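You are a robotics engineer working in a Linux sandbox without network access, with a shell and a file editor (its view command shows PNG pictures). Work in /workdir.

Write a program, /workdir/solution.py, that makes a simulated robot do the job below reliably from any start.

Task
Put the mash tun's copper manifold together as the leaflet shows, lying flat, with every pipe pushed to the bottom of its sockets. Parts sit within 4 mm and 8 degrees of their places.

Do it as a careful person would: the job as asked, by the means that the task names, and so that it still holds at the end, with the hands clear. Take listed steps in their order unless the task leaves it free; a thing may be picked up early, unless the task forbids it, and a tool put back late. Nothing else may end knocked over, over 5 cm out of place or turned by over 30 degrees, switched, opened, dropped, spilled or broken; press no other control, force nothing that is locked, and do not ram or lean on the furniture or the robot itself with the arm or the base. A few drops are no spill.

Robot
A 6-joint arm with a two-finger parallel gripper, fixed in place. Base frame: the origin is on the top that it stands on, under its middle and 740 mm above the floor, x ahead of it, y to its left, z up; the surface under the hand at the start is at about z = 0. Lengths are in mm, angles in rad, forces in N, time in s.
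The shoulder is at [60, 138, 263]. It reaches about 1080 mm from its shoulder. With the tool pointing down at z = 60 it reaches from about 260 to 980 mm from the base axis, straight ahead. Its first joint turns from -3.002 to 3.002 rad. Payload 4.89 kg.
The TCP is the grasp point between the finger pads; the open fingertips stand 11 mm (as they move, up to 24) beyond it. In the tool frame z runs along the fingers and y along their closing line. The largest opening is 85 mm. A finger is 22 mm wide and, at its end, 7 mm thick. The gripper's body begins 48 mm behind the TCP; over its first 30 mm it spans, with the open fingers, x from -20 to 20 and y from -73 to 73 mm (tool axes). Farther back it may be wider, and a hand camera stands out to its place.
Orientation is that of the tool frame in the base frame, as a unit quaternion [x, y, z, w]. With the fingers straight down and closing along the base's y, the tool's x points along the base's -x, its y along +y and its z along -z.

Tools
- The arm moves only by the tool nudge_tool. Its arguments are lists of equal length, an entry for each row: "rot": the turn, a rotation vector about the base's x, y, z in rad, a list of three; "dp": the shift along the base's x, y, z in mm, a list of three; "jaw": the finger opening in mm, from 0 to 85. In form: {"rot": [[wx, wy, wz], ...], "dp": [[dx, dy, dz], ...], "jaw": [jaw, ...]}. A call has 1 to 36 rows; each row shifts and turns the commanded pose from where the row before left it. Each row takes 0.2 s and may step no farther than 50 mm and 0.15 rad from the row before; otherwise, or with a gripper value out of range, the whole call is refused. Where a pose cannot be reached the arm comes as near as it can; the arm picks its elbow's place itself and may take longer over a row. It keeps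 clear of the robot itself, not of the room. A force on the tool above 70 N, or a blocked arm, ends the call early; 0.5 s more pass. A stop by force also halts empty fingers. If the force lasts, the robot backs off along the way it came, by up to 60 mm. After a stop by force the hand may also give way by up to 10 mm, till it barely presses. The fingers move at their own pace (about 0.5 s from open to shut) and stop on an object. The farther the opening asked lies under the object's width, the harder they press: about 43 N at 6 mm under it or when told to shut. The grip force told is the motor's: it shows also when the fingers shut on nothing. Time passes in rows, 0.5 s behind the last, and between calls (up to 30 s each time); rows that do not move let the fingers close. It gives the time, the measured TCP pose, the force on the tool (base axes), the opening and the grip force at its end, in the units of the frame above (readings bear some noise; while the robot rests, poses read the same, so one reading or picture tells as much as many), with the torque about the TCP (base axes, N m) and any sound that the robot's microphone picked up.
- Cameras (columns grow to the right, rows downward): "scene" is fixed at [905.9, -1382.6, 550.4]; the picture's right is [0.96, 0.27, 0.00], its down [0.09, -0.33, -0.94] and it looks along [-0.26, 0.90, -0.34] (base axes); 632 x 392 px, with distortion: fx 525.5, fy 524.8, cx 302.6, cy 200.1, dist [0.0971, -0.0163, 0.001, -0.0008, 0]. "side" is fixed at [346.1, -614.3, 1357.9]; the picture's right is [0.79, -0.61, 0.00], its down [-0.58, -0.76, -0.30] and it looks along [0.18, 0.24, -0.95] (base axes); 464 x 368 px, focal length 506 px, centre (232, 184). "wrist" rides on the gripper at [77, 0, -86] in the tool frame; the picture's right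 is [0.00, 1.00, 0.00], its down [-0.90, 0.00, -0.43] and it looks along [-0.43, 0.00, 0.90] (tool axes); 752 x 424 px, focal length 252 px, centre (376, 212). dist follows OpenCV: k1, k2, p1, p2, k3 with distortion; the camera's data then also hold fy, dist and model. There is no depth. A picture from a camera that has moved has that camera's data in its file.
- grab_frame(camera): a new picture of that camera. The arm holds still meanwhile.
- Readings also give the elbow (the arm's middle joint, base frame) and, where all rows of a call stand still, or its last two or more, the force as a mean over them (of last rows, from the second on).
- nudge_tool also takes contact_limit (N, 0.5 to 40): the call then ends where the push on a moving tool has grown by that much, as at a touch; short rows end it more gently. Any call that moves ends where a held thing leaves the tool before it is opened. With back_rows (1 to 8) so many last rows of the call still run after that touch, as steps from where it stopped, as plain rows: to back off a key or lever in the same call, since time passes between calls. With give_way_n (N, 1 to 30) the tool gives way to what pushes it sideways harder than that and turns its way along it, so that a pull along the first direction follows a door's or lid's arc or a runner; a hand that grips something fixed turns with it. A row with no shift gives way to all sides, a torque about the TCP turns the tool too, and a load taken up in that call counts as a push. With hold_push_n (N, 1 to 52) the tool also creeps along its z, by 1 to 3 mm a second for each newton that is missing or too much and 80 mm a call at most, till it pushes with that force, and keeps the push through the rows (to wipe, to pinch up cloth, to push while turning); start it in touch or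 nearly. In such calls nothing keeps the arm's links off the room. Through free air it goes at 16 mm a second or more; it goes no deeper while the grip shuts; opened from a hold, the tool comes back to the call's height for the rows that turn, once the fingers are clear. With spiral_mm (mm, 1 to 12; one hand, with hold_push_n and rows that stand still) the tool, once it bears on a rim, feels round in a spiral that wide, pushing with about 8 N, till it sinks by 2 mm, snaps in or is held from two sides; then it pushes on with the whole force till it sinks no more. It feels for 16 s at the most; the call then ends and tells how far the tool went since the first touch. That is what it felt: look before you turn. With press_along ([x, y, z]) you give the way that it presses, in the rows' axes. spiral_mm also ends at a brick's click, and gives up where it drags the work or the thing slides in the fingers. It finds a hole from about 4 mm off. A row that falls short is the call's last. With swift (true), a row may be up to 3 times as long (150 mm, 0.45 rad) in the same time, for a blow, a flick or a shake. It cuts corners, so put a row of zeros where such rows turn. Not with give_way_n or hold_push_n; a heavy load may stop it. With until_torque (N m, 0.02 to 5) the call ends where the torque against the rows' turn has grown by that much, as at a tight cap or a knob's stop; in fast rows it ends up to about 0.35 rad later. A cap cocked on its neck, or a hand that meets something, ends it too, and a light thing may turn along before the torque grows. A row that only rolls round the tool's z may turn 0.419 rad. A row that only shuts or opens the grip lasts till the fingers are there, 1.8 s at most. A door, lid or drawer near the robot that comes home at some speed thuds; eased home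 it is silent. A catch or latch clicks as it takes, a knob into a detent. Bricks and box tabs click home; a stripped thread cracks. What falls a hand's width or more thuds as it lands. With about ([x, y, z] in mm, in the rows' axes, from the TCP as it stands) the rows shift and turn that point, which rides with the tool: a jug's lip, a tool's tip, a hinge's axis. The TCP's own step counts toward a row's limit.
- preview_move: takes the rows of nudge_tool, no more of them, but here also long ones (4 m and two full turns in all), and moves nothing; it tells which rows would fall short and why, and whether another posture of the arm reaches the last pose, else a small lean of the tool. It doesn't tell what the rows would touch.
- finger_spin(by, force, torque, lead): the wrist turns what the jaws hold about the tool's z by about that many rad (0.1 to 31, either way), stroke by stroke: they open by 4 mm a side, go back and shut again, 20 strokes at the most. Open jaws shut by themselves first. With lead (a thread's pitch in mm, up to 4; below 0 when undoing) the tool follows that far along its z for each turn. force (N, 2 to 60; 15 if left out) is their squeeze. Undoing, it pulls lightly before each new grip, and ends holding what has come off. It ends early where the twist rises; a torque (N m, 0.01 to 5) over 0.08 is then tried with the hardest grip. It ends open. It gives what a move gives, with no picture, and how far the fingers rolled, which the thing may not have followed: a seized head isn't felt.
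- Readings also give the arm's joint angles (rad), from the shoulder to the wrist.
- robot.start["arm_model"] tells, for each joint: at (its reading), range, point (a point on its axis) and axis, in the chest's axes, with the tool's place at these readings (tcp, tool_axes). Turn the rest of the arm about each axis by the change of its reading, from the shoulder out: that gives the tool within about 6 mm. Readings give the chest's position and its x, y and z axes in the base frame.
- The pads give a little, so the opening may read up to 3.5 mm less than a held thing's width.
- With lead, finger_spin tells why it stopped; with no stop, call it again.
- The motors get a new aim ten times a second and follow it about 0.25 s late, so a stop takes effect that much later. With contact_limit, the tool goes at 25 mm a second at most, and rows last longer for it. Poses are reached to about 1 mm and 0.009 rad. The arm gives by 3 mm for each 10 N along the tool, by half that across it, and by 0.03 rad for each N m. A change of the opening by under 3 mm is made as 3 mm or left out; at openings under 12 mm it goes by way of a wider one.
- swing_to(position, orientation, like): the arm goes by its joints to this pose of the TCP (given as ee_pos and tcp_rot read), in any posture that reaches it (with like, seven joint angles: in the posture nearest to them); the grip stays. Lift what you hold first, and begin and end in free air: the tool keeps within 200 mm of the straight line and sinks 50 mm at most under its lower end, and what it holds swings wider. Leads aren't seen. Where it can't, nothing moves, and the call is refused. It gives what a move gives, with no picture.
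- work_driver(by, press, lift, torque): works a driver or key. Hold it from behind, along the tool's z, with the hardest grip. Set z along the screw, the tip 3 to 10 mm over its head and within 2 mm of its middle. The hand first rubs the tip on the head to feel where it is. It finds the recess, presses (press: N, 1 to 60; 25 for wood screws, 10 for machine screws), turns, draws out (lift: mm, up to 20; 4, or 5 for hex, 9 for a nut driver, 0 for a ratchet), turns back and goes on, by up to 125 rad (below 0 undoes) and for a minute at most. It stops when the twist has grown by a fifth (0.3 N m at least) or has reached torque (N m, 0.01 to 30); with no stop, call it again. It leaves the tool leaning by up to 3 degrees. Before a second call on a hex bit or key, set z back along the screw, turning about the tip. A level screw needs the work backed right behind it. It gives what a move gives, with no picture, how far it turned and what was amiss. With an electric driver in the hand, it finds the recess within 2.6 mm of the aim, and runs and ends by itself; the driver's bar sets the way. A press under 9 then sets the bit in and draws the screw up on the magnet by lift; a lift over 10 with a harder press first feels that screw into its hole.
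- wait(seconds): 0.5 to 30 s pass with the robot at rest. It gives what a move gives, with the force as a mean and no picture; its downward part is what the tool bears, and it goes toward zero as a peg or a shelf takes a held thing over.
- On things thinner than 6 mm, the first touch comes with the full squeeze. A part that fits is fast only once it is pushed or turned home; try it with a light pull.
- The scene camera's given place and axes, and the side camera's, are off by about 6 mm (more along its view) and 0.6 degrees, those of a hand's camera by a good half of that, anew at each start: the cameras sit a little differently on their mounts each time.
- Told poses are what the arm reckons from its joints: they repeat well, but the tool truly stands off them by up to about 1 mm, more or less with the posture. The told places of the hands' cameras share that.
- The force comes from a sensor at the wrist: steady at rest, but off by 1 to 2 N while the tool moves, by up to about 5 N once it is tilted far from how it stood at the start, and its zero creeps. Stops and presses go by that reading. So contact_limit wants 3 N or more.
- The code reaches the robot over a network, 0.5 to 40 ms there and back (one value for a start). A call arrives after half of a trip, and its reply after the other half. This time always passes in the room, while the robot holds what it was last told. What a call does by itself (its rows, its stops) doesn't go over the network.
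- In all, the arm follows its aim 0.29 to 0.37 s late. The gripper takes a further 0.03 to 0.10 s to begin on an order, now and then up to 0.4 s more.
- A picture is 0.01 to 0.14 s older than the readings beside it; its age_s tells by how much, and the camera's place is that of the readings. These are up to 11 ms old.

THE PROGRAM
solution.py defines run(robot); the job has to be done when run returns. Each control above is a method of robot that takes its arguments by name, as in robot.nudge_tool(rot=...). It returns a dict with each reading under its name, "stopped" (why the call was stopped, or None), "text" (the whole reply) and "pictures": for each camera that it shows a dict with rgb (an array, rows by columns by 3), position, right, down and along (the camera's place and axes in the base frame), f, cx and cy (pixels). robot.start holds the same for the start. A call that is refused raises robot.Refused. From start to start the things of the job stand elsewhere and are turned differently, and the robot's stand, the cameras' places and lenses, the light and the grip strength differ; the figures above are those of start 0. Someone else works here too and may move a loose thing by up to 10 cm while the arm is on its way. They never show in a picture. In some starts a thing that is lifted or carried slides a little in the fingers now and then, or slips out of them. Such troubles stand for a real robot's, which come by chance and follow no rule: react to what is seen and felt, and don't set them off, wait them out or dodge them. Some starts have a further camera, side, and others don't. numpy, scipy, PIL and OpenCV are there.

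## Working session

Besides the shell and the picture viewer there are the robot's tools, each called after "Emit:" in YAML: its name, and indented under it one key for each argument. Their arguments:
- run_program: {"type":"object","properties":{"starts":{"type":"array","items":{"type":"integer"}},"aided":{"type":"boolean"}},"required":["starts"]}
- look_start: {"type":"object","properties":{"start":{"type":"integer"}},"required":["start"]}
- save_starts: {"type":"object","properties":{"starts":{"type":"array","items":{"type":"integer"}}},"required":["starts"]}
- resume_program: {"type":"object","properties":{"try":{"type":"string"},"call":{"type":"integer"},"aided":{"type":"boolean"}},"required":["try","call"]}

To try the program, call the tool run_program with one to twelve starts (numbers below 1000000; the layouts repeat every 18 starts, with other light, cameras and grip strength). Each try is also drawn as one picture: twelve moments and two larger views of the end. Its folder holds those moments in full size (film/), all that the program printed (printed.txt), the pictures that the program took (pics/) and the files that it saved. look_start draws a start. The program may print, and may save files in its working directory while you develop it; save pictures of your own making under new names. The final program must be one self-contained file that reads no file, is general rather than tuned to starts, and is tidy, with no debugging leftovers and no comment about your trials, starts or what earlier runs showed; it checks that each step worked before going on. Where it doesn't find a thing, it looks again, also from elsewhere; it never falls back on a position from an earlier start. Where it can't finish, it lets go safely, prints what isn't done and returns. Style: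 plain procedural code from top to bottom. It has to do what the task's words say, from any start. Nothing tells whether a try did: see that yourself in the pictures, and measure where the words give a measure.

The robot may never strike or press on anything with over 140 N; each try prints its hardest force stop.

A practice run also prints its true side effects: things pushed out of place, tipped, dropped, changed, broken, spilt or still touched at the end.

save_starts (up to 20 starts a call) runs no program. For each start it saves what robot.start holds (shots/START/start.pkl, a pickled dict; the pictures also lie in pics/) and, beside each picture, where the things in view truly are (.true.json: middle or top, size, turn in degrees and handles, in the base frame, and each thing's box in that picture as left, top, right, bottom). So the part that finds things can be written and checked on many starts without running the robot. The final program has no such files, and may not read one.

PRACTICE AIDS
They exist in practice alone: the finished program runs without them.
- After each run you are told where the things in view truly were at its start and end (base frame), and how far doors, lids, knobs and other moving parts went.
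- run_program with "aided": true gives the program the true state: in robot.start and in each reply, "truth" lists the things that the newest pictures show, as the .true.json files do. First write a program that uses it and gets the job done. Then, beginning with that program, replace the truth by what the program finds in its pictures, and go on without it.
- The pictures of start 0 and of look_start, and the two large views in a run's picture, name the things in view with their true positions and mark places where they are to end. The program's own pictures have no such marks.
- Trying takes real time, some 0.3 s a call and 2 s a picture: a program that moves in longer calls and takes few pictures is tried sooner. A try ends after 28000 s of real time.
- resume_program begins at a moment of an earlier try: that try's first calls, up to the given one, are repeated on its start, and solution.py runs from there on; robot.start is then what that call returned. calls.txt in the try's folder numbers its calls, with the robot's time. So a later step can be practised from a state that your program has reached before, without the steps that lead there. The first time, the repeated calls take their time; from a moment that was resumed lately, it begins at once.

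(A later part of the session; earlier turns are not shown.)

Emit:
run_program:
  starts: [1,11,13,16,4,9]
  aided: true

```text
start 1: the program ran to its end; ended at 30 s after 22 calls; force stops 0; side effects: none; picture: runs/011_start1/film.png
truly, at the start (base frame, mm): four-way tee middle [607.0, -222.0, 22.0], turned 142.0 degrees; drilled pipe middle [521.0, -37.0, 17.0], turned -45.0 degrees; stop end middle [435.0, -123.0, 19.0], turned -45.0 degrees; drilled pipe middle [556.0, -72.0, 17.0], turned -45.0 degrees; stop end middle [470.0, -159.0, 19.0], turned -45.0 degrees; drilled pipe middle [591.0, -108.0, 17.0], turned -45.0 degrees; stop end middle [506.0, -194.0, 19.0], turned -45.0 degrees; short pipe middle [852.0, -350.0, 17.0], turned 45.0 degrees; elbow middle [1059.0, -273.0, 13.0], turned -26.0 degrees; short pipe middle [887.0, -315.0, 17.0], turned 45.0 degrees; elbow middle [898.0, -528.0, 13.0], turned -150.0 degrees; riser pipe middle [952.0, -380.0, 59.0], turned -45.0 degrees; hose tail middle [606.0, -359.0, 26.0], turned -10.0 degrees
truly, at the end (base frame, mm): four-way tee middle [607.0, -222.0, 22.0], turned 142.0 degrees; drilled pipe middle [521.0, -37.0, 17.0], turned -45.0 degrees; stop end middle [435.0, -123.0, 19.0], turned -45.0 degrees; drilled pipe middle [556.0, -72.0, 17.0], turned -45.0 degrees; stop end middle [470.0, -159.0, 19.0], turned -45.0 degrees; drilled pipe middle [591.0, -108.0, 17.0], turned -45.0 degrees; stop end middle [506.0, -194.0, 19.0], turned -45.0 degrees; short pipe middle [852.0, -350.0, 17.0], turned 45.0 degrees; elbow middle [1059.0, -273.0, 13.0], turned -26.0 degrees; short pipe middle [887.0, -315.0, 17.0], turned 45.0 degrees; elbow middle [898.0, -528.0, 13.0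], turned -150.0 degrees; riser pipe middle [952.0, -380.0, 59.0], turned -45.0 degrees; hose tail middle [606.0, -359.0, 26.0], turned -10.0 degrees; leaflet middle [879.0, -77.0, 133.0], turned -43.0 degrees; thumb nut middle [983.0, -573.0, 7.0], turned -45.0 degrees; scorched impeller middle [1061.0, -537.0, 14.0], turned -45.0 degrees
namespace(shoulder=np.float64(22.19343999999998), height=np.float64(263.1), upper=np.float64(425.0628784232286), fore=np.float64(391.97394854329724), tool=np.float64(241.96710000000002), aside=np.float64(189.71917000000008), wrist_side=np.float64(126.97273000000004), wrist=np.float64(99.98396036506404), bend=[0.03491, 2.86234], roll=3.05433)
out 2.5 [-0.4  0.1 -0.2] None -0.453 -0.453 spare 145 [-0.367, -0.349, 0.0, 2.023, 1.676, 1.576, -0.368]
cal 4.5 [ 0.4 -0.8  0.8] None -0.538 -1.320 spare 257 [-0.483, 0.302, 0.0, 2.19, 2.491, 1.567, -1.267]
cal 7.6 [0.3 0.  0.1] None -0.541 0.243 spare 261 [-0.487, 0.311, 0.0, 2.176, 2.491, 1.574, 0.298]
cal 10.7 [ 0.3 -0.7 -0.2] None -0.624 1.736 spare 233 [-0.576, 0.054, 0.0, 2.15, 2.208, 1.571, 1.784]
cal 17.1 [-0.3 -0.9 -0.4] None -0.607 -2.298 spare 217 [-0.557, 0.26, 0.0, 2.302, 2.562, 1.573, -2.248]
sur 19.2 [-0.5 -0.7 -0.7] None -0.744 -1.534 spare 202 [-0.719, 0.386, 0.0, 1.497, 1.881, 1.569, -1.51]
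sur 20.8 [-0.5 -0.1 -0.9] None -0.576 -1.368 spare 49 [-0.546, 0.764, 0.0, 0.841, 1.604, 1.571, -1.339]
sur 23.1 [0. 0. 0.] None -0.715 -0.646 spare -19 [-0.696, 1.203, 0.0, 0.019, 1.377, 1.491, -0.628]
close 25.9 [-0.5 -0.2 -0.1] None -0.633 -1.419 spare 304 [-0.597, 0.457, 0.0, 1.848, 2.307, 1.573, -1.384]
close 27.4 [-0.2 -0.5 -0.7] None -0.794 -1.580 spare 245 [-0.773, 0.574, 0.0, 1.649, 2.224, 1.571, -1.559]
close 30.4 [-0.5 -0.4 -1.2] None -0.579 0.209 spare 19 [-0.552, 1.091, 0.0, 0.654, 1.738, 1.573, 0.234]

start 11: the program ran to its end; ended at 30 s after 22 calls; force stops 0; side effects: none; picture: runs/011_start11/film.png
truly, at the start (base frame, mm): four-way tee middle [440.0, -220.0, 22.0], turned -49.0 degrees; drilled pipe middle [450.0, 34.0, 17.0], turned -45.0 degrees; stop end middle [364.0, -53.0, 19.0], turned -45.0 degrees; drilled pipe middle [485.0, -2.0, 17.0], turned -45.0 degrees; stop end middle [400.0, -88.0, 19.0], turned -45.0 degrees; drilled pipe middle [521.0, -37.0, 17.0], turned -45.0 degrees; stop end middle [435.0, -124.0, 19.0], turned -45.0 degrees; short pipe middle [781.0, -280.0, 17.0], turned 45.0 degrees; elbow middle [761.0, -429.0, 13.0], turned 92.0 degrees; short pipe middle [816.0, -244.0, 17.0], turned 45.0 degrees; elbow middle [915.0, -359.0, 13.0], turned 14.0 degrees; riser pipe middle [881.0, -310.0, 59.0], turned -45.0 degrees; hose tail middle [553.0, -295.0, 26.0], turned -177.0 degrees; fluted roller middle [344.0, 216.0, 23.0], turned -135.0 degrees; grist tray middle [309.0, 62.0, 20.0], turned -45.0 degrees; crank middle [241.0, 133.0, 11.0], turned 45.0 degrees
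truly, at the end (base frame, mm): four-way tee middle [440.0, -220.0, 22.0], turned -49.0 degrees; drilled pipe middle [450.0, 34.0, 17.0], turned -45.0 degrees; stop end middle [364.0, -53.0, 19.0], turned -45.0 degrees; drilled pipe middle [485.0, -2.0, 17.0], turned -45.0 degrees; stop end middle [400.0, -88.0, 19.0], turned -45.0 degrees; drilled pipe middle [521.0, -37.0, 17.0], turned -45.0 degrees; stop end middle [435.0, -124.0, 19.0], turned -45.0 degrees; short pipe middle [781.0, -280.0, 17.0], turned 45.0 degrees; elbow middle [761.0, -429.0, 13.0], turned 92.0 degrees; short pipe middle [816.0, -244.0, 17.0], turned 45.0 degrees; elbow middle [915.0, -359.0, 13.0], turned 14.0 degrees; riser pipe middle [881.0, -310.0, 59.0], turned -45.0 degrees; hose tail middle [553.0, -295.0, 26.0], turned -177.0 degrees; leaflet middle [811.0, -39.0, 133.0], turned -47.0 degrees; thumb nut middle [912.0, -502.0, 7.0], turned -45.0 degrees; scorched impeller middle [990.0, -467.0, 14.0], turned -45.0 degrees
namespace(shoulder=np.float64(58.890739999999994), height=np.float64(263.1), upper=np.float64(425.000862569121), fore=np.float64(391.9811899241218), tool=np.float64(242.12001), aside=np.float64(122.41331999999998), wrist_side=np.float64(126.98356999999999), wrist=np.float64(99.98517769971606), bend=[0.03491, 2.86234], roll=3.05433)
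out 1.9 [-0.9  0.2 -0.4] None -0.292 -0.292 spare 144 [-0.374, -0.353, 0.0, 2.026, 1.677, 1.567, -0.374]
cal 3.9 [-0.3 -0.1  0. ] None -0.320 -1.108 spare 177 [-0.4, 0.152, 0.0, 2.405, 2.552, 1.574, -1.187]
cal 7.0 [-0.5  0.2 -0.3] None -0.333 0.453 spare 181 [-0.412, 0.159, 0.0, 2.398, 2.557, 1.571, 0.374]
cal 10.1 [-0.9 -0.1 -0.1] None -0.418 1.938 spare 149 [-0.52, -0.169, 0.0, 2.356, 2.19, 1.567, 1.838]
cal 16.6 [-1.  -0.6 -0.3] None -0.386 -2.073 spare 136 [-0.487, 0.096, 0.0, 2.525, 2.623, 1.573, -2.175]
sur 18.6 [-1.8 -0.7 -0.5] None -0.622 -1.408 spare 305 [-0.709, 0.166, 0.0, 1.789, 1.951, 1.569, -1.497]
sur 20.1 [-1.1 -0.6 -0.8] None -0.458 -1.247 spare 154 [-0.513, 0.515, 0.0, 1.255, 1.768, 1.573, -1.302]
sur 22.6 [-1.  -0.7 -1.1] None -0.648 -0.441 spare 80 [-0.709, 0.756, 0.0, 0.871, 1.801, 1.475, -0.503]
close 25.3 [-1.6 -0.2 -0.7] None -0.698 -1.482 spare 209 [-0.815, 0.161, 0.0, 2.288, 2.454, 1.569, -1.599]
close 26.8 [-1.4 -0.3 -0.7] None -0.672 -1.456 spare 344 [-0.759, 0.424, 0.0, 1.902, 2.327, 1.571, -1.541]
close 29.9 [-0.6 -0.2 -1.3] None -0.473 0.311 spare 135 [-0.524, 0.824, 0.0, 1.169, 1.991, 1.567, 0.26]

start 13: the program ran to its end; ended at 35 s after 24 calls; force stops 0; side effects: none; picture: runs/011_start13/film.png
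truly, at the start (base frame, mm): four-way tee middle [640.0, -287.0, 22.0], turned -44.0 degrees; drilled pipe middle [485.0, -72.0, 17.0], turned -45.0 degrees; stop end middle [400.0, -159.0, 19.0], turned -45.0 degrees; drilled pipe middle [521.0, -108.0, 17.0], turned -45.0 degrees; stop end middle [435.0, -194.0, 19.0], turned -45.0 degrees; drilled pipe middle [556.0, -143.0, 17.0], turned -45.0 degrees; stop end middle [470.0, -230.0, 19.0], turned -45.0 degrees; short pipe middle [816.0, -386.0, 17.0], turned 45.0 degrees; elbow middle [647.0, -467.0, 13.0], turned -107.0 degrees; short pipe middle [852.0, -350.0, 17.0], turned 45.0 degrees; elbow middle [690.0, -235.0, 13.0], turned 121.0 degrees; riser pipe middle [916.0, -416.0, 59.0], turned -45.0 degrees; hose tail middle [979.0, -405.0, 26.0], turned -102.0 degrees; grist tray middle [345.0, -44.0, 20.0], turned -45.0 degrees; fluted roller middle [379.0, 110.0, 23.0], turned -135.0 degrees; crank middle [277.0, 27.0, 11.0], turned 45.0 degrees
truly, at the end (base frame, mm): four-way tee middle [640.0, -287.0, 22.0], turned -44.0 degrees; drilled pipe middle [485.0, -72.0, 17.0], turned -45.0 degrees; stop end middle [400.0, -159.0, 19.0], turned -45.0 degrees; drilled pipe middle [521.0, -108.0, 17.0], turned -45.0 degrees; stop end middle [435.0, -194.0, 19.0], turned -45.0 degrees; drilled pipe middle [556.0, -143.0, 17.0], turned -45.0 degrees; stop end middle [470.0, -230.0, 19.0], turned -45.0 degrees; short pipe middle [816.0, -386.0, 17.0], turned 45.0 degrees; elbow middle [647.0, -467.0, 13.0], turned -107.0 degrees; short pipe middle [852.0, -350.0, 17.0], turned 45.0 degrees; elbow middle [690.0, -235.0, 13.0], turned 121.0 degrees; riser pipe middle [916.0, -416.0, 59.0], turned -45.0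 degrees; hose tail middle [979.0, -405.0, 26.0], turned -102.0 degrees; leaflet middle [834.0, -124.0, 133.0], turned -48.0 degrees; thumb nut middle [948.0, -608.0, 7.0], turned -45.0 degrees; scorched impeller middle [1025.0, -573.0, 14.0], turned -45.0 degrees
namespace(shoulder=np.float64(55.33533000000001), height=np.float64(263.0), upper=np.float64(425.0509358420489), fore=np.float64(392.04571827837475), tool=np.float64(241.97092), aside=np.float64(157.32789), wrist_side=np.float64(126.99882000000001), wrist=np.float64(99.93775222765011), bend=[0.03491, 2.86234], roll=3.05433)
out 1.1 [-0.7  0.1  0.1] None -0.375 -0.379 spare 144 [-0.372, -0.353, 0.0, 2.026, 1.677, 1.571, -0.374]
cal 3.1 [-0.4 -0.4  0.2] None -0.569 -1.351 spare 229 [-0.59, 0.255, 0.0, 2.26, 2.51, 1.571, -1.372]
cal 6.2 [-0.1  0.9  0. ] None -0.575 0.211 spare 234 [-0.597, 0.265, 0.0, 2.246, 2.51, 1.569, 0.19]
cal 9.2 [-0.2 -0.2 -0.4] None -0.660 1.697 spare 208 [-0.693, 0.002, 0.0, 2.203, 2.203, 1.571, 1.665]
cal 15.7 [-1.2 -0.3 -0.5] None -0.646 -2.337 spare 188 [-0.677, 0.215, 0.0, 2.368, 2.583, 1.571, -2.368]
sur 17.8 [-1.2 -0.4 -0.7] None -0.770 -1.554 spare 237 [-0.799, 0.358, 0.0, 1.539, 1.895, 1.571, -1.583]
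sur 20.1 [-1.3 -0.8 -0.9] None -0.597 -1.383 spare 93 [-0.611, 0.707, 0.0, 0.944, 1.649, 1.571, -1.396]
sur 22.7 [0. 0. 0.] None -0.751 -0.575 spare 8 [-0.77, 1.192, 0.0, 0.04, 1.4, 1.466, -0.595]
close 25.5 [-0.2 -0.3 -0.8] None -0.632 -1.420 spare 273 [-0.651, 0.564, 0.0, 1.67, 2.238, 1.576, -1.44]
close 28.1 [ 0.6  0.2 -0.7] None -0.809 -1.597 spare 177 [-0.836, 0.768, 0.0, 1.304, 2.073, 1.576, -1.625]
close 30.8 [ 1.3 -0.8 -1.3] None -0.533 -1.319 spare 242 [-0.543, 0.618, 0.0, 1.574, 2.192, 1.571, -1.33]
close 34.8 [ 0.7  0.8 -0.5] None -0.596 0.183 spare 65 [-0.609, 1.028, 0.0, 0.777, 1.801, 1.569, 0.169]

start 16: the program ran to its end; ended at 33 s after 24 calls; force stops 0; side effects: none; picture: runs/011_start16/film.png
truly, at the start (base frame, mm): four-way tee middle [574.0, -237.0, 22.0], turned -131.0 degrees; drilled pipe middle [485.0, -72.0, 17.0], turned -45.0 degrees; stop end middle [400.0, -159.0, 19.0], turned -45.0 degrees; drilled pipe middle [521.0, -108.0, 17.0], turned -45.0 degrees; stop end middle [435.0, -194.0, 19.0], turned -45.0 degrees; drilled pipe middle [556.0, -143.0, 17.0], turned -45.0 degrees; stop end middle [470.0, -230.0, 19.0], turned -45.0 degrees; short pipe middle [816.0, -386.0, 17.0], turned 45.0 degrees; elbow middle [641.0, -345.0, 13.0], turned -38.0 degrees; short pipe middle [852.0, -350.0, 17.0], turned 45.0 degrees; elbow middle [961.0, -466.0, 13.0], turned -108.0 degrees; riser pipe middle [916.0, -416.0, 59.0], turned -45.0 degrees; hose tail middle [643.0, -205.0, 26.0], turned -11.0 degrees; fluted roller middle [379.0, 110.0, 23.0], turned -135.0 degrees; leaflet middle [872.0, -147.0, 133.0], turned -39.0 degrees; grist tray middle [345.0, -44.0, 20.0], turned -45.0 degrees
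truly, at the end (base frame, mm): four-way tee middle [574.0, -237.0, 22.0], turned -131.0 degrees; drilled pipe middle [485.0, -72.0, 17.0], turned -45.0 degrees; stop end middle [400.0, -159.0, 19.0], turned -45.0 degrees; drilled pipe middle [521.0, -108.0, 17.0], turned -45.0 degrees; stop end middle [435.0, -194.0, 19.0], turned -45.0 degrees; drilled pipe middle [556.0, -143.0, 17.0], turned -45.0 degrees; stop end middle [470.0, -230.0, 19.0], turned -45.0 degrees; short pipe middle [816.0, -386.0, 17.0], turned 45.0 degrees; elbow middle [641.0, -345.0, 13.0], turned -38.0 degrees; short pipe middle [852.0, -350.0, 17.0], turned 45.0 degrees; elbow middle [961.0, -466.0, 13.0], turned -108.0 degrees; riser pipe middle [916.0, -416.0, 59.0], turned -45.0 degrees; hose tail middle [643.0, -205.0, 26.0], turned -11.0 degrees; leaflet middle [872.0, -147.0, 133.0], turned -39.0 degrees; thumb nut middle [948.0, -608.0, 7.0], turned -45.0 degrees; scorched impeller middle [1025.0, -573.0, 14.0], turned -45.0 degrees
namespace(shoulder=np.float64(58.317840000000004), height=np.float64(263.0), upper=np.float64(424.9939577509154), fore=np.float64(391.94183086228765), tool=np.float64(242.02595000000002), aside=np.float64(148.00562), wrist_side=np.float64(127.01947), wrist=np.float64(100.08475500847737), bend=[0.03491, 2.86234], roll=3.05433)
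out 1.7 [-0.2 -0.1 -0.3] None -0.354 -0.354 spare 145 [-0.374, -0.351, 0.0, 2.025, 1.677, 1.569, -0.374]
cal 3.7 [-0.  -0.3 -0.1] None -0.550 -1.334 spare 229 [-0.588, 0.257, 0.0, 2.26, 2.515, 1.573, -1.372]
cal 6.8 [-0.4  0.7 -0.2] None -0.555 0.229 spare 233 [-0.595, 0.265, 0.0, 2.25, 2.515, 1.573, 0.19]
cal 9.8 [-0.1 -0.7 -0.1] None -0.640 1.715 spare 209 [-0.693, 0.0, 0.0, 2.206, 2.21, 1.571, 1.663]
cal 16.3 [-1.4 -0.5 -0.9] None -0.624 -2.313 spare 189 [-0.675, 0.216, 0.0, 2.367, 2.581, 1.573, -2.367]
sur 18.4 [-1.4 -0.6 -0.7] None -0.755 -1.546 spare 237 [-0.799, 0.36, 0.0, 1.536, 1.888, 1.573, -1.59]
sur 20.7 [-1.9 -1.3 -1.1] None -0.587 -1.372 spare 94 [-0.613, 0.707, 0.0, 0.941, 1.646, 1.571, -1.396]
sur 24.0 [0. 0. 0.] None -0.739 -0.568 spare 10 [-0.77, 1.178, 0.0, 0.068, 1.417, 1.468, -0.599]
close 26.9 [-0.8  0.7 -0.5] None -0.615 -1.401 spare 339 [-0.653, 0.41, 0.0, 1.927, 2.339, 1.573, -1.436]
close 28.2 [-0.9 -0.2 -0.7] None -0.685 -1.469 spare 246 [-0.721, 0.618, 0.0, 1.571, 2.183, 1.573, -1.504]
close 29.6 [-1.4  0.5 -0.5] None -0.514 -1.298 spare 299 [-0.539, 0.51, 0.0, 1.761, 2.269, 1.576, -1.323]
close 32.7 [-1.7  1.3 -1.6] None -0.588 0.196 spare 67 [-0.611, 1.025, 0.0, 0.784, 1.801, 1.567, 0.173]

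start 4: the program ran to its end; ended at 33 s after 24 calls; force stops 0; side effects: none; picture: runs/011_start4/film.png
truly, at the start (base frame, mm): four-way tee middle [678.0, -332.0, 22.0], turned -132.0 degrees; drilled pipe middle [415.0, -2.0, 17.0], turned -45.0 degrees; stop end middle [329.0, -88.0, 19.0], turned -45.0 degrees; drilled pipe middle [450.0, -37.0, 17.0], turned -45.0 degrees; stop end middle [364.0, -123.0, 19.0], turned -45.0 degrees; drilled pipe middle [485.0, -72.0, 17.0], turned -45.0 degrees; stop end middle [400.0, -159.0, 19.0], turned -45.0 degrees; short pipe middle [746.0, -315.0, 17.0], turned 45.0 degrees; elbow middle [523.0, -270.0, 13.0], turned -156.0 degrees; short pipe middle [781.0, -280.0, 17.0], turned 45.0 degrees; elbow middle [930.0, -410.0, 13.0], turned 146.0 degrees; riser pipe middle [846.0, -345.0, 59.0], turned -45.0 degrees; hose tail middle [596.0, -409.0, 26.0], turned 73.0 degrees; leaflet middle [758.0, -33.0, 133.0], turned -51.0 degrees
truly, at the end (base frame, mm): four-way tee middle [678.0, -332.0, 22.0], turned -132.0 degrees; drilled pipe middle [415.0, -2.0, 17.0], turned -45.0 degrees; stop end middle [329.0, -88.0, 19.0], turned -45.0 degrees; drilled pipe middle [450.0, -37.0, 17.0], turned -45.0 degrees; stop end middle [364.0, -123.0, 19.0], turned -45.0 degrees; drilled pipe middle [485.0, -72.0, 17.0], turned -45.0 degrees; stop end middle [400.0, -159.0, 19.0], turned -45.0 degrees; short pipe middle [746.0, -315.0, 17.0], turned 45.0 degrees; elbow middle [523.0, -270.0, 13.0], turned -156.0 degrees; short pipe middle [781.0, -280.0, 17.0], turned 45.0 degrees; elbow middle [930.0, -410.0, 13.0], turned 146.0 degrees; riser pipe middle [846.0, -345.0, 59.0], turned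 -45.0 degrees; hose tail middle [596.0, -409.0, 26.0], turned 73.0 degrees; leaflet middle [758.0, -33.0, 133.0], turned -51.0 degrees; thumb nut middle [877.0, -537.0, 7.0], turned -45.0 degrees; scorched impeller middle [955.0, -502.0, 14.0], turned -45.0 degrees
namespace(shoulder=np.float64(42.70574), height=np.float64(263.1), upper=np.float64(425.04671302147295), fore=np.float64(392.0249363584077), tool=np.float64(242.04236), aside=np.float64(176.12858), wrist_side=np.float64(127.00079999999997), wrist=np.float64(99.95517836776244), bend=[0.03491, 2.86234], roll=3.05433)
out 2.3 [-0.8 -0.4 -0.1] None -0.422 -0.422 spare 144 [-0.37, -0.351, 0.0, 2.025, 1.677, 1.573, -0.37]
cal 4.6 [-0.2 -0.6  0.2] None -0.563 -1.351 spare 146 [-0.532, 0.084, 0.0, 2.489, 2.574, 1.571, -1.319]
cal 7.8 [-0.6  0.1 -0.1] None -0.570 0.216 spare 150 [-0.543, 0.094, 0.0, 2.478, 2.571, 1.573, 0.243]
cal 10.9 [-0.7  0.2 -1. ] None -0.677 1.685 spare 120 [-0.663, -0.25, 0.0, 2.417, 2.169, 1.569, 1.698]
cal 17.4 [-0.5 -0.4 -1.3] None -0.659 -2.347 spare 103 [-0.642, 0.033, 0.0, 2.604, 2.637, 1.569, -2.328]
sur 19.6 [-1.3 -0.5 -1.4] None -0.801 -1.586 spare 303 [-0.803, 0.134, 0.0, 1.827, 1.96, 1.571, -1.588]
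sur 21.1 [-0.9 -0.5 -1.7] None -0.596 -1.381 spare 170 [-0.583, 0.466, 0.0, 1.332, 1.794, 1.574, -1.37]
sur 23.8 [-1.1 -0.3 -1.4] None -0.774 -0.565 spare 87 [-0.773, 0.721, 0.0, 0.93, 1.822, 1.463, -0.565]
close 26.3 [-0.8 -1.  -0.9] None -0.679 -1.467 spare 211 [-0.672, 0.668, 0.0, 1.484, 2.154, 1.573, -1.461]
close 27.9 [-0.5 -0.7 -0.5] None -0.764 -1.553 spare 307 [-0.763, 0.353, 0.0, 2.016, 2.372, 1.571, -1.552]
close 29.4 [-1.4 -0.9 -0.4] None -0.835 -1.624 spare 244 [-0.838, 0.613, 0.0, 1.583, 2.192, 1.573, -1.627]
close 32.5 [-1.7  0.1 -1.3] None -0.599 0.187 spare 152 [-0.588, 0.775, 0.0, 1.264, 2.039, 1.569, 0.199]

start 9: the program ran to its end; ended at 33 s after 24 calls; force stops 0; side effects: none; picture: runs/011_start9/film.png
truly, at the start (base frame, mm): four-way tee middle [438.0, -283.0, 22.0], turned -109.0 degrees; drilled pipe middle [485.0, -72.0, 17.0], turned -45.0 degrees; stop end middle [400.0, -159.0, 19.0], turned -45.0 degrees; drilled pipe middle [521.0, -108.0, 17.0], turned -45.0 degrees; stop end middle [435.0, -194.0, 19.0], turned -45.0 degrees; drilled pipe middle [556.0, -143.0, 17.0], turned -45.0 degrees; stop end middle [470.0, -230.0, 19.0], turned -45.0 degrees; short pipe middle [816.0, -386.0, 17.0], turned 45.0 degrees; elbow middle [1018.0, -332.0, 13.0], turned 14.0 degrees; short pipe middle [852.0, -350.0, 17.0], turned 45.0 degrees; elbow middle [551.0, -245.0, 13.0], turned 116.0 degrees; riser pipe middle [916.0, -416.0, 59.0], turned -45.0 degrees; hose tail middle [729.0, -360.0, 26.0], turned 27.0 degrees; grist tray middle [345.0, -44.0, 20.0], turned -45.0 degrees
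truly, at the end (base frame, mm): four-way tee middle [438.0, -283.0, 22.0], turned -109.0 degrees; drilled pipe middle [485.0, -72.0, 17.0], turned -45.0 degrees; stop end middle [400.0, -159.0, 19.0], turned -45.0 degrees; drilled pipe middle [521.0, -108.0, 17.0], turned -45.0 degrees; stop end middle [435.0, -194.0, 19.0], turned -45.0 degrees; drilled pipe middle [556.0, -143.0, 17.0], turned -45.0 degrees; stop end middle [470.0, -230.0, 19.0], turned -45.0 degrees; short pipe middle [816.0, -386.0, 17.0], turned 45.0 degrees; elbow middle [1018.0, -332.0, 13.0], turned 14.0 degrees; short pipe middle [852.0, -350.0, 17.0], turned 45.0 degrees; elbow middle [551.0, -245.0, 13.0], turned 116.0 degrees; riser pipe middle [916.0, -416.0, 59.0], turned -45.0 degrees; hose tail middle [729.0, -360.0, 26.0], turned 27.0 degrees; leaflet middle [823.0, -120.0, 133.0], turned -45.0 degrees; thumb nut middle [948.0, -608.0, 7.0], turned -45.0 degrees; scorched impeller middle [1025.0, -573.0, 14.0], turned -45.0 degrees
namespace(shoulder=np.float64(27.55924999999999), height=np.float64(263.1), upper=np.float64(424.98894535955924), fore=np.float64(391.998921962055), tool=np.float64(242.03348), aside=np.float64(187.29738), wrist_side=np.float64(127.01857999999997), wrist=np.float64(99.97857559805207), bend=[0.03491, 2.86234], roll=3.05433)
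out 2.6 [-0.1 -0.4 -0.6] None -0.450 -0.452 spare 145 [-0.37, -0.349, 0.0, 2.025, 1.677, 1.573, -0.372]
cal 4.9 [-0.2 -1.  -0.7] None -0.633 -1.417 spare 229 [-0.592, 0.258, 0.0, 2.26, 2.515, 1.569, -1.375]
cal 8.0 [-0.2 -0.4 -0.5] None -0.639 0.147 spare 234 [-0.599, 0.267, 0.0, 2.25, 2.515, 1.569, 0.187]
cal 11.1 [ 0.4 -0.9 -0.4] None -0.723 1.635 spare 209 [-0.689, 0.003, 0.0, 2.201, 2.204, 1.574, 1.667]
cal 17.6 [-0.4 -0.7 -1.5] None -0.711 -2.397 spare 192 [-0.675, 0.22, 0.0, 2.365, 2.581, 1.573, -2.365]
sur 19.7 [-1.2 -0.7 -1.5] None -0.816 -1.604 spare 219 [-0.799, 0.36, 0.0, 1.538, 1.892, 1.569, -1.59]
sur 21.2 [-1.1 -0.8 -1. ] None -0.634 -1.424 spare 72 [-0.611, 0.71, 0.0, 0.937, 1.642, 1.569, -1.401]
sur 23.7 [0. 0. 0.] None -0.783 -0.610 spare -12 [-0.77, 1.203, 0.0, 0.021, 1.391, 1.468, -0.597]
close 26.8 [0.5 0.7 0.8] None -0.921 -1.707 spare 239 [-0.909, 0.225, 0.0, 2.196, 2.424, 1.567, -1.695]
close 28.1 [0.9 1.2 0.7] None -0.715 -1.500 spare 322 [-0.688, 0.379, 0.0, 1.97, 2.347, 1.571, -1.471]
close 29.9 [1.  1.3 0.5] None -0.677 -1.463 spare 138 [-0.656, 0.792, 0.0, 1.251, 2.04, 1.569, -1.442]
close 33.0 [-0.3  1.   0.4] None -0.629 0.150 spare 44 [-0.609, 1.025, 0.0, 0.782, 1.805, 1.573, 0.173]
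```

```bash
cd /workdir; ls runs; ls runs/*_start9
```

```text
002_start0
003_start0
004_start0
005_start0
006_start0
007_start0
008_start0
009_start0
010_start0
011_start1
011_start11
011_start13
011_start16
011_start4
011_start9
calls.txt
film
film.png
pics
printed.txt
set.pkl
solution.py
```

```bash
cd /workdir; ls; cat src/00_head.py src/10_arm.py; cat dev/g.py dev/m.py dev/p.sh
```

```text
dev
pics
runs
shots
solution.py
src
start0
tmp
"""Put the mash tun's copper manifold together, in the order of its leaflet.

The joints are loose slip fits, so the manifold is built where it is to stay: flat on the
bench, with its back along the edge of the screwed-down pipe board, which takes the pushes.
Every part is found, and every joint is checked, by fitting its outline in the wrist camera.
Lengths are in mm and angles in rad, in the robot's base frame.
"""
from types import SimpleNamespace

import cv2
import numpy as np
from scipy import ndimage
from scipy.optimize import least_squares
from scipy.spatial.transform import Rotation

X, Y, Z = np.eye(3)
st = SimpleNamespace()


class Trouble(Exception):
    """A step did not work."""


# ---------------------------------------------------------------- geometry

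def unit(v):
    return v / np.linalg.norm(v, axis=-1, keepdims=True)


def wrap(angle):
    return (angle + np.pi) % (2 * np.pi) - np.pi


def level(angle):
    """The level unit vector with this bearing."""
    return np.array([np.cos(angle), np.sin(angle), 0.0])


def bearing(v):
    return np.arctan2(v[1], v[0])


def flat(v):
    return v * np.array([1.0, 1.0, 0.0])


def turn(rotvec):
    return Rotation.from_rotvec(rotvec).as_matrix()


def rotvec(R):
    return Rotation.from_matrix(R).as_rotvec()


def hand(heading, lean=(0.0, 0.0, 0.0)):
    """The tool pointing down with its camera looking along `heading`, then leant."""
    x = -level(heading)
    return turn(lean) @ np.column_stack([x, np.cross(-Z, x), -Z])


def heading_and_lean(R):
    axis = np.cross(-Z, R[:, 2])
    lean = axis / np.sinc(np.arccos(np.clip(-R[2, 2], -1, 1)) / np.pi)
    return bearing(-(turn(-lean) @ R)[:, 0]), lean


# ---------------------------------------------------------------- the arm

def read_arm(model):
    """Link lengths and joint ranges from the robot's description of itself."""
    point, axis = np.array(model["point"]), np.array(model["axis"])
    tcp, tool_z = np.array(model["tcp"]), np.array(model["tool_axes"])[2]
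    side = axis[1]
    radial = np.cross(side, Z)

    def span(a, b):
        return np.linalg.norm(np.cross(point[b] - point[a], side))

    tool = (tcp - point[5]) @ tool_z
    st.arm = SimpleNamespace(
        shoulder=point[1] @ radial, height=st.reply["chest position"][2] + point[1][2],
        upper=span(1, 3), fore=span(3, 4), tool=tool, aside=point[5] @ side,
        wrist_side=(point[5] - point[4]) @ side, wrist=np.linalg.norm(tcp - tool * tool_z - point[5]),
        bend=model["range"][3], roll=model["range"][6][1])


def posture(p, R):
    """Where the arm's wrist is for a tool pose, and how much reach and roll are left."""
    a = st.arm
    hub = p - a.tool * R[:, 2]
    base = bearing(hub) - np.arcsin(min(1.0, a.aside / np.hypot(hub[0], hub[1])))
    radial, side = level(base), level(base + np.pi / 2)
    back = unit(np.cross(side, R[:, 2]))
    wrist = hub + a.wrist * back
    stretch = np.hypot(wrist @ radial - a.shoulder, wrist[2] - a.height)
    longest, shortest = np.sqrt(a.upper ** 2 + a.fore ** 2 + 2 * a.upper * a.fore * np.cos(a.bend))
    roll = np.arctan2(np.cross(back, R[:, 0]) @ R[:, 2], back @ R[:, 0])
    spare = min(longest - stretch, stretch - shortest, np.hypot(p[0], p[1]) - 285.0)
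    return SimpleNamespace(base=base, roll=roll, spare=spare, hub=hub, wrist=wrist,
                           forearm=wrist - a.wrist_side * side)


def reachable(p, R, spare=4.0):
    q = posture(p, R)
    return q.spare > spare and abs(q.roll) < st.arm.roll - 0.08


def tool_pose():
    """The measured pose of the tool."""
    return np.array(st.reply["ee_pos"], float), Rotation.from_quat(st.reply["tcp_rot"]).as_matrix()


def path(p0, R0, p1, R1, step, swing=0.14):
    """Poses along a straight way, with the wrist rolled the way round that its joint allows."""
    ends = []
    for p, R in ((p0, R0), (p1, R1)):
        q = posture(p, R)
        heading, lean = heading_and_lean(R)
        ends.append((q.base - q.roll + wrap(heading - q.base + q.roll), lean))
    (h0, l0), (h1, l1) = ends
    angle = abs(h1 - h0) + np.linalg.norm(l1 - l0)
    n = int(np.ceil(max(np.linalg.norm(p1 - p0) / step, angle / swing, 1e-6)))
    return [(p0 + (p1 - p0) * t, hand(h0 + (h1 - h0) * t, l0 + (l1 - l0) * t))
            for t in np.arange(1, n + 1) / n]


def move(*legs, jaw=None, step=45.0, rest=0, **limits):
    """Go through poses (p, R) or (p, R, step); True if nothing stopped the arm."""
    if jaw is not None:
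        st.jaw = float(np.clip(jaw, 0.0, 85.0))
    poses = [(st.p, st.R)]
    for leg in legs:
        if len(poses) > 1:
            poses.append(poses[-1])
        poses += path(*poses[-1], leg[0], leg[1], leg[2] if len(leg) > 2 else step)
    poses += [poses[-1]] * max(rest, 2 - len(poses))
    for k in range(0, len(poses) - 1, 36):
        pairs = list(zip(poses[k:k + 36], poses[k + 1:k + 37]))
        st.reply = st.robot.nudge_tool(
            rot=[rotvec(b[1] @ a[1].T).tolist() for a, b in pairs],
            dp=[(b[0] - a[0]).tolist() for a, b in pairs], jaw=[st.jaw] * len(pairs), **limits)
        st.p, st.R = pairs[-1][1]
        if st.reply["stopped"] or "out of reach" in st.reply["text"]:
            st.p, st.R = tool_pose()
            return False
    return True


import json,cv2,numpy as np,glob,pickle
np.set_printoptions(precision=2,suppress=True,linewidth=200)
U=np.array([1,-1,0])/2**.5; V=np.array([1,1,0])/2**.5; Z=np.array([0,0,1.])
def B(u,v,z): return U*u+V*v+Z*z
def toB(p): p=np.asarray(p,float); return np.array([p@U,p@V,p[2]])
def load(f):
    c=json.load(open(f[:-4]+'.json'))
    for k in ('position','right','down','along'): c[k]=np.array(c[k],float)
    c['rgb']=cv2.imread(f)[:,:,::-1].copy(); return c
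def proj(c,P):
    d=P-c['position']; z=d@c['along']; x=d@c['right']/z; y=d@c['down']/z
    if 'dist' in c:
        k1,k2,p1,p2,k3=c['dist']; r=x*x+y*y; g=1+k1*r+k2*r*r+k3*r**3
        x,y=x*g+2*p1*x*y+p2*(r+2*x*x),y*g+p1*(r+2*y*y)+2*p2*x*y
    px=np.stack([c['f']*x+c['cx'],c.get('fy',c['f'])*y+c['cy']],-1)
    px[z<=0]=-1e4
    return px
def ray(c,x,y):
    d=c['along']+c['right']*(x-c['cx'])/c['f']+c['down']*(y-c['cy'])/c['f']; return d/np.linalg.norm(d)
def hit(c,x,y,z):
    d=ray(c,x,y); return c['position']+d*(z-c['position'][2])/d[2]
def ortho(c,u0,u1,v0,v1,z,s,grid=10):
    uu,vv=np.meshgrid(np.arange(u0,u1,1/s),np.arange(v1,v0,-1/s))
    P=uu[...,None]*U+vv[...,None]*V+Z*z
    px=(proj(c,P)-0.5).astype(np.float32)
    im=cv2.remap(c['rgb'][:,:,::-1].copy(),px[...,0],px[...,1],cv2.INTER_CUBIC)
    if grid:
        for u in range(int(np.ceil(u0/grid))*grid,int(u1),grid):
            for v in range(int(np.ceil(v0/grid))*grid,int(v1),grid):
                cv2.circle(im,(int(round((u-u0)*s)),int(round((v1-v)*s))),2 if u%(5*grid)==0 and v%(5*grid)==0 else 0,(255,255,0),-1)
        for u in range(int(np.ceil(u0/(5*grid)))*5*grid,int(u1),5*grid): cv2.putText(im,str(u),(int((u-u0)*s)-12,12),0,0.45,(0,255,255),1)
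        for v in range(int(np.ceil(v0/(5*grid)))*5*grid,int(v1),5*grid): cv2.putText(im,str(v),(0,int((v1-v)*s)+4),0,0.45,(0,255,255),1)
    return im
def things(i,root='shots'):
    T={}
    for f in glob.glob(f'{root}/{i}/pics/000_*.true.json'):
        for t in json.load(open(f))['things']: T[(t['name'],tuple(t['centre']))]=t
    return list(T.values())
def mid(T): return toB(np.mean([t['centre'] for t in T if t['name']=='drilled pipe'],0))
import sys,glob,cv2,numpy as np
# montage: m.py run cols scale [rot] [idx...]
def mont(files,cols=2,s=1.0,out='tmp/a.png',crop=None,rot=False):
    ims=[]
    for f in files:
        im=cv2.imread(f)
        if crop: im=im[crop[1]:crop[3],crop[0]:crop[2]]
        if rot: im=im[::-1,::-1].copy()
        im=cv2.resize(im,None,fx=s,fy=s,interpolation=cv2.INTER_CUBIC if s>1 else cv2.INTER_AREA)
        cv2.putText(im,f.split('/')[-1][:-4],(3,14),0,0.5,(0,255,255),1)
        ims.append(im)
    h=max(i.shape[0] for i in ims); w=max(i.shape[1] for i in ims)
    ims=[cv2.copyMakeBorder(i,0,h-i.shape[0],0,w-i.shape[1],0) for i in ims]
    while len(ims)%cols: ims.append(np.zeros_like(ims[0]))
    cv2.imwrite(out,np.vstack([np.hstack(ims[r:r+cols]) for r in range(0,len(ims),cols)]))
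#!/bin/bash
d=$(ls -d /workdir/runs/*/ | sort | tail -1); echo $d; cut -c1-${1:-200} $d/printed.txt | grep -v '^ *mean force'
```

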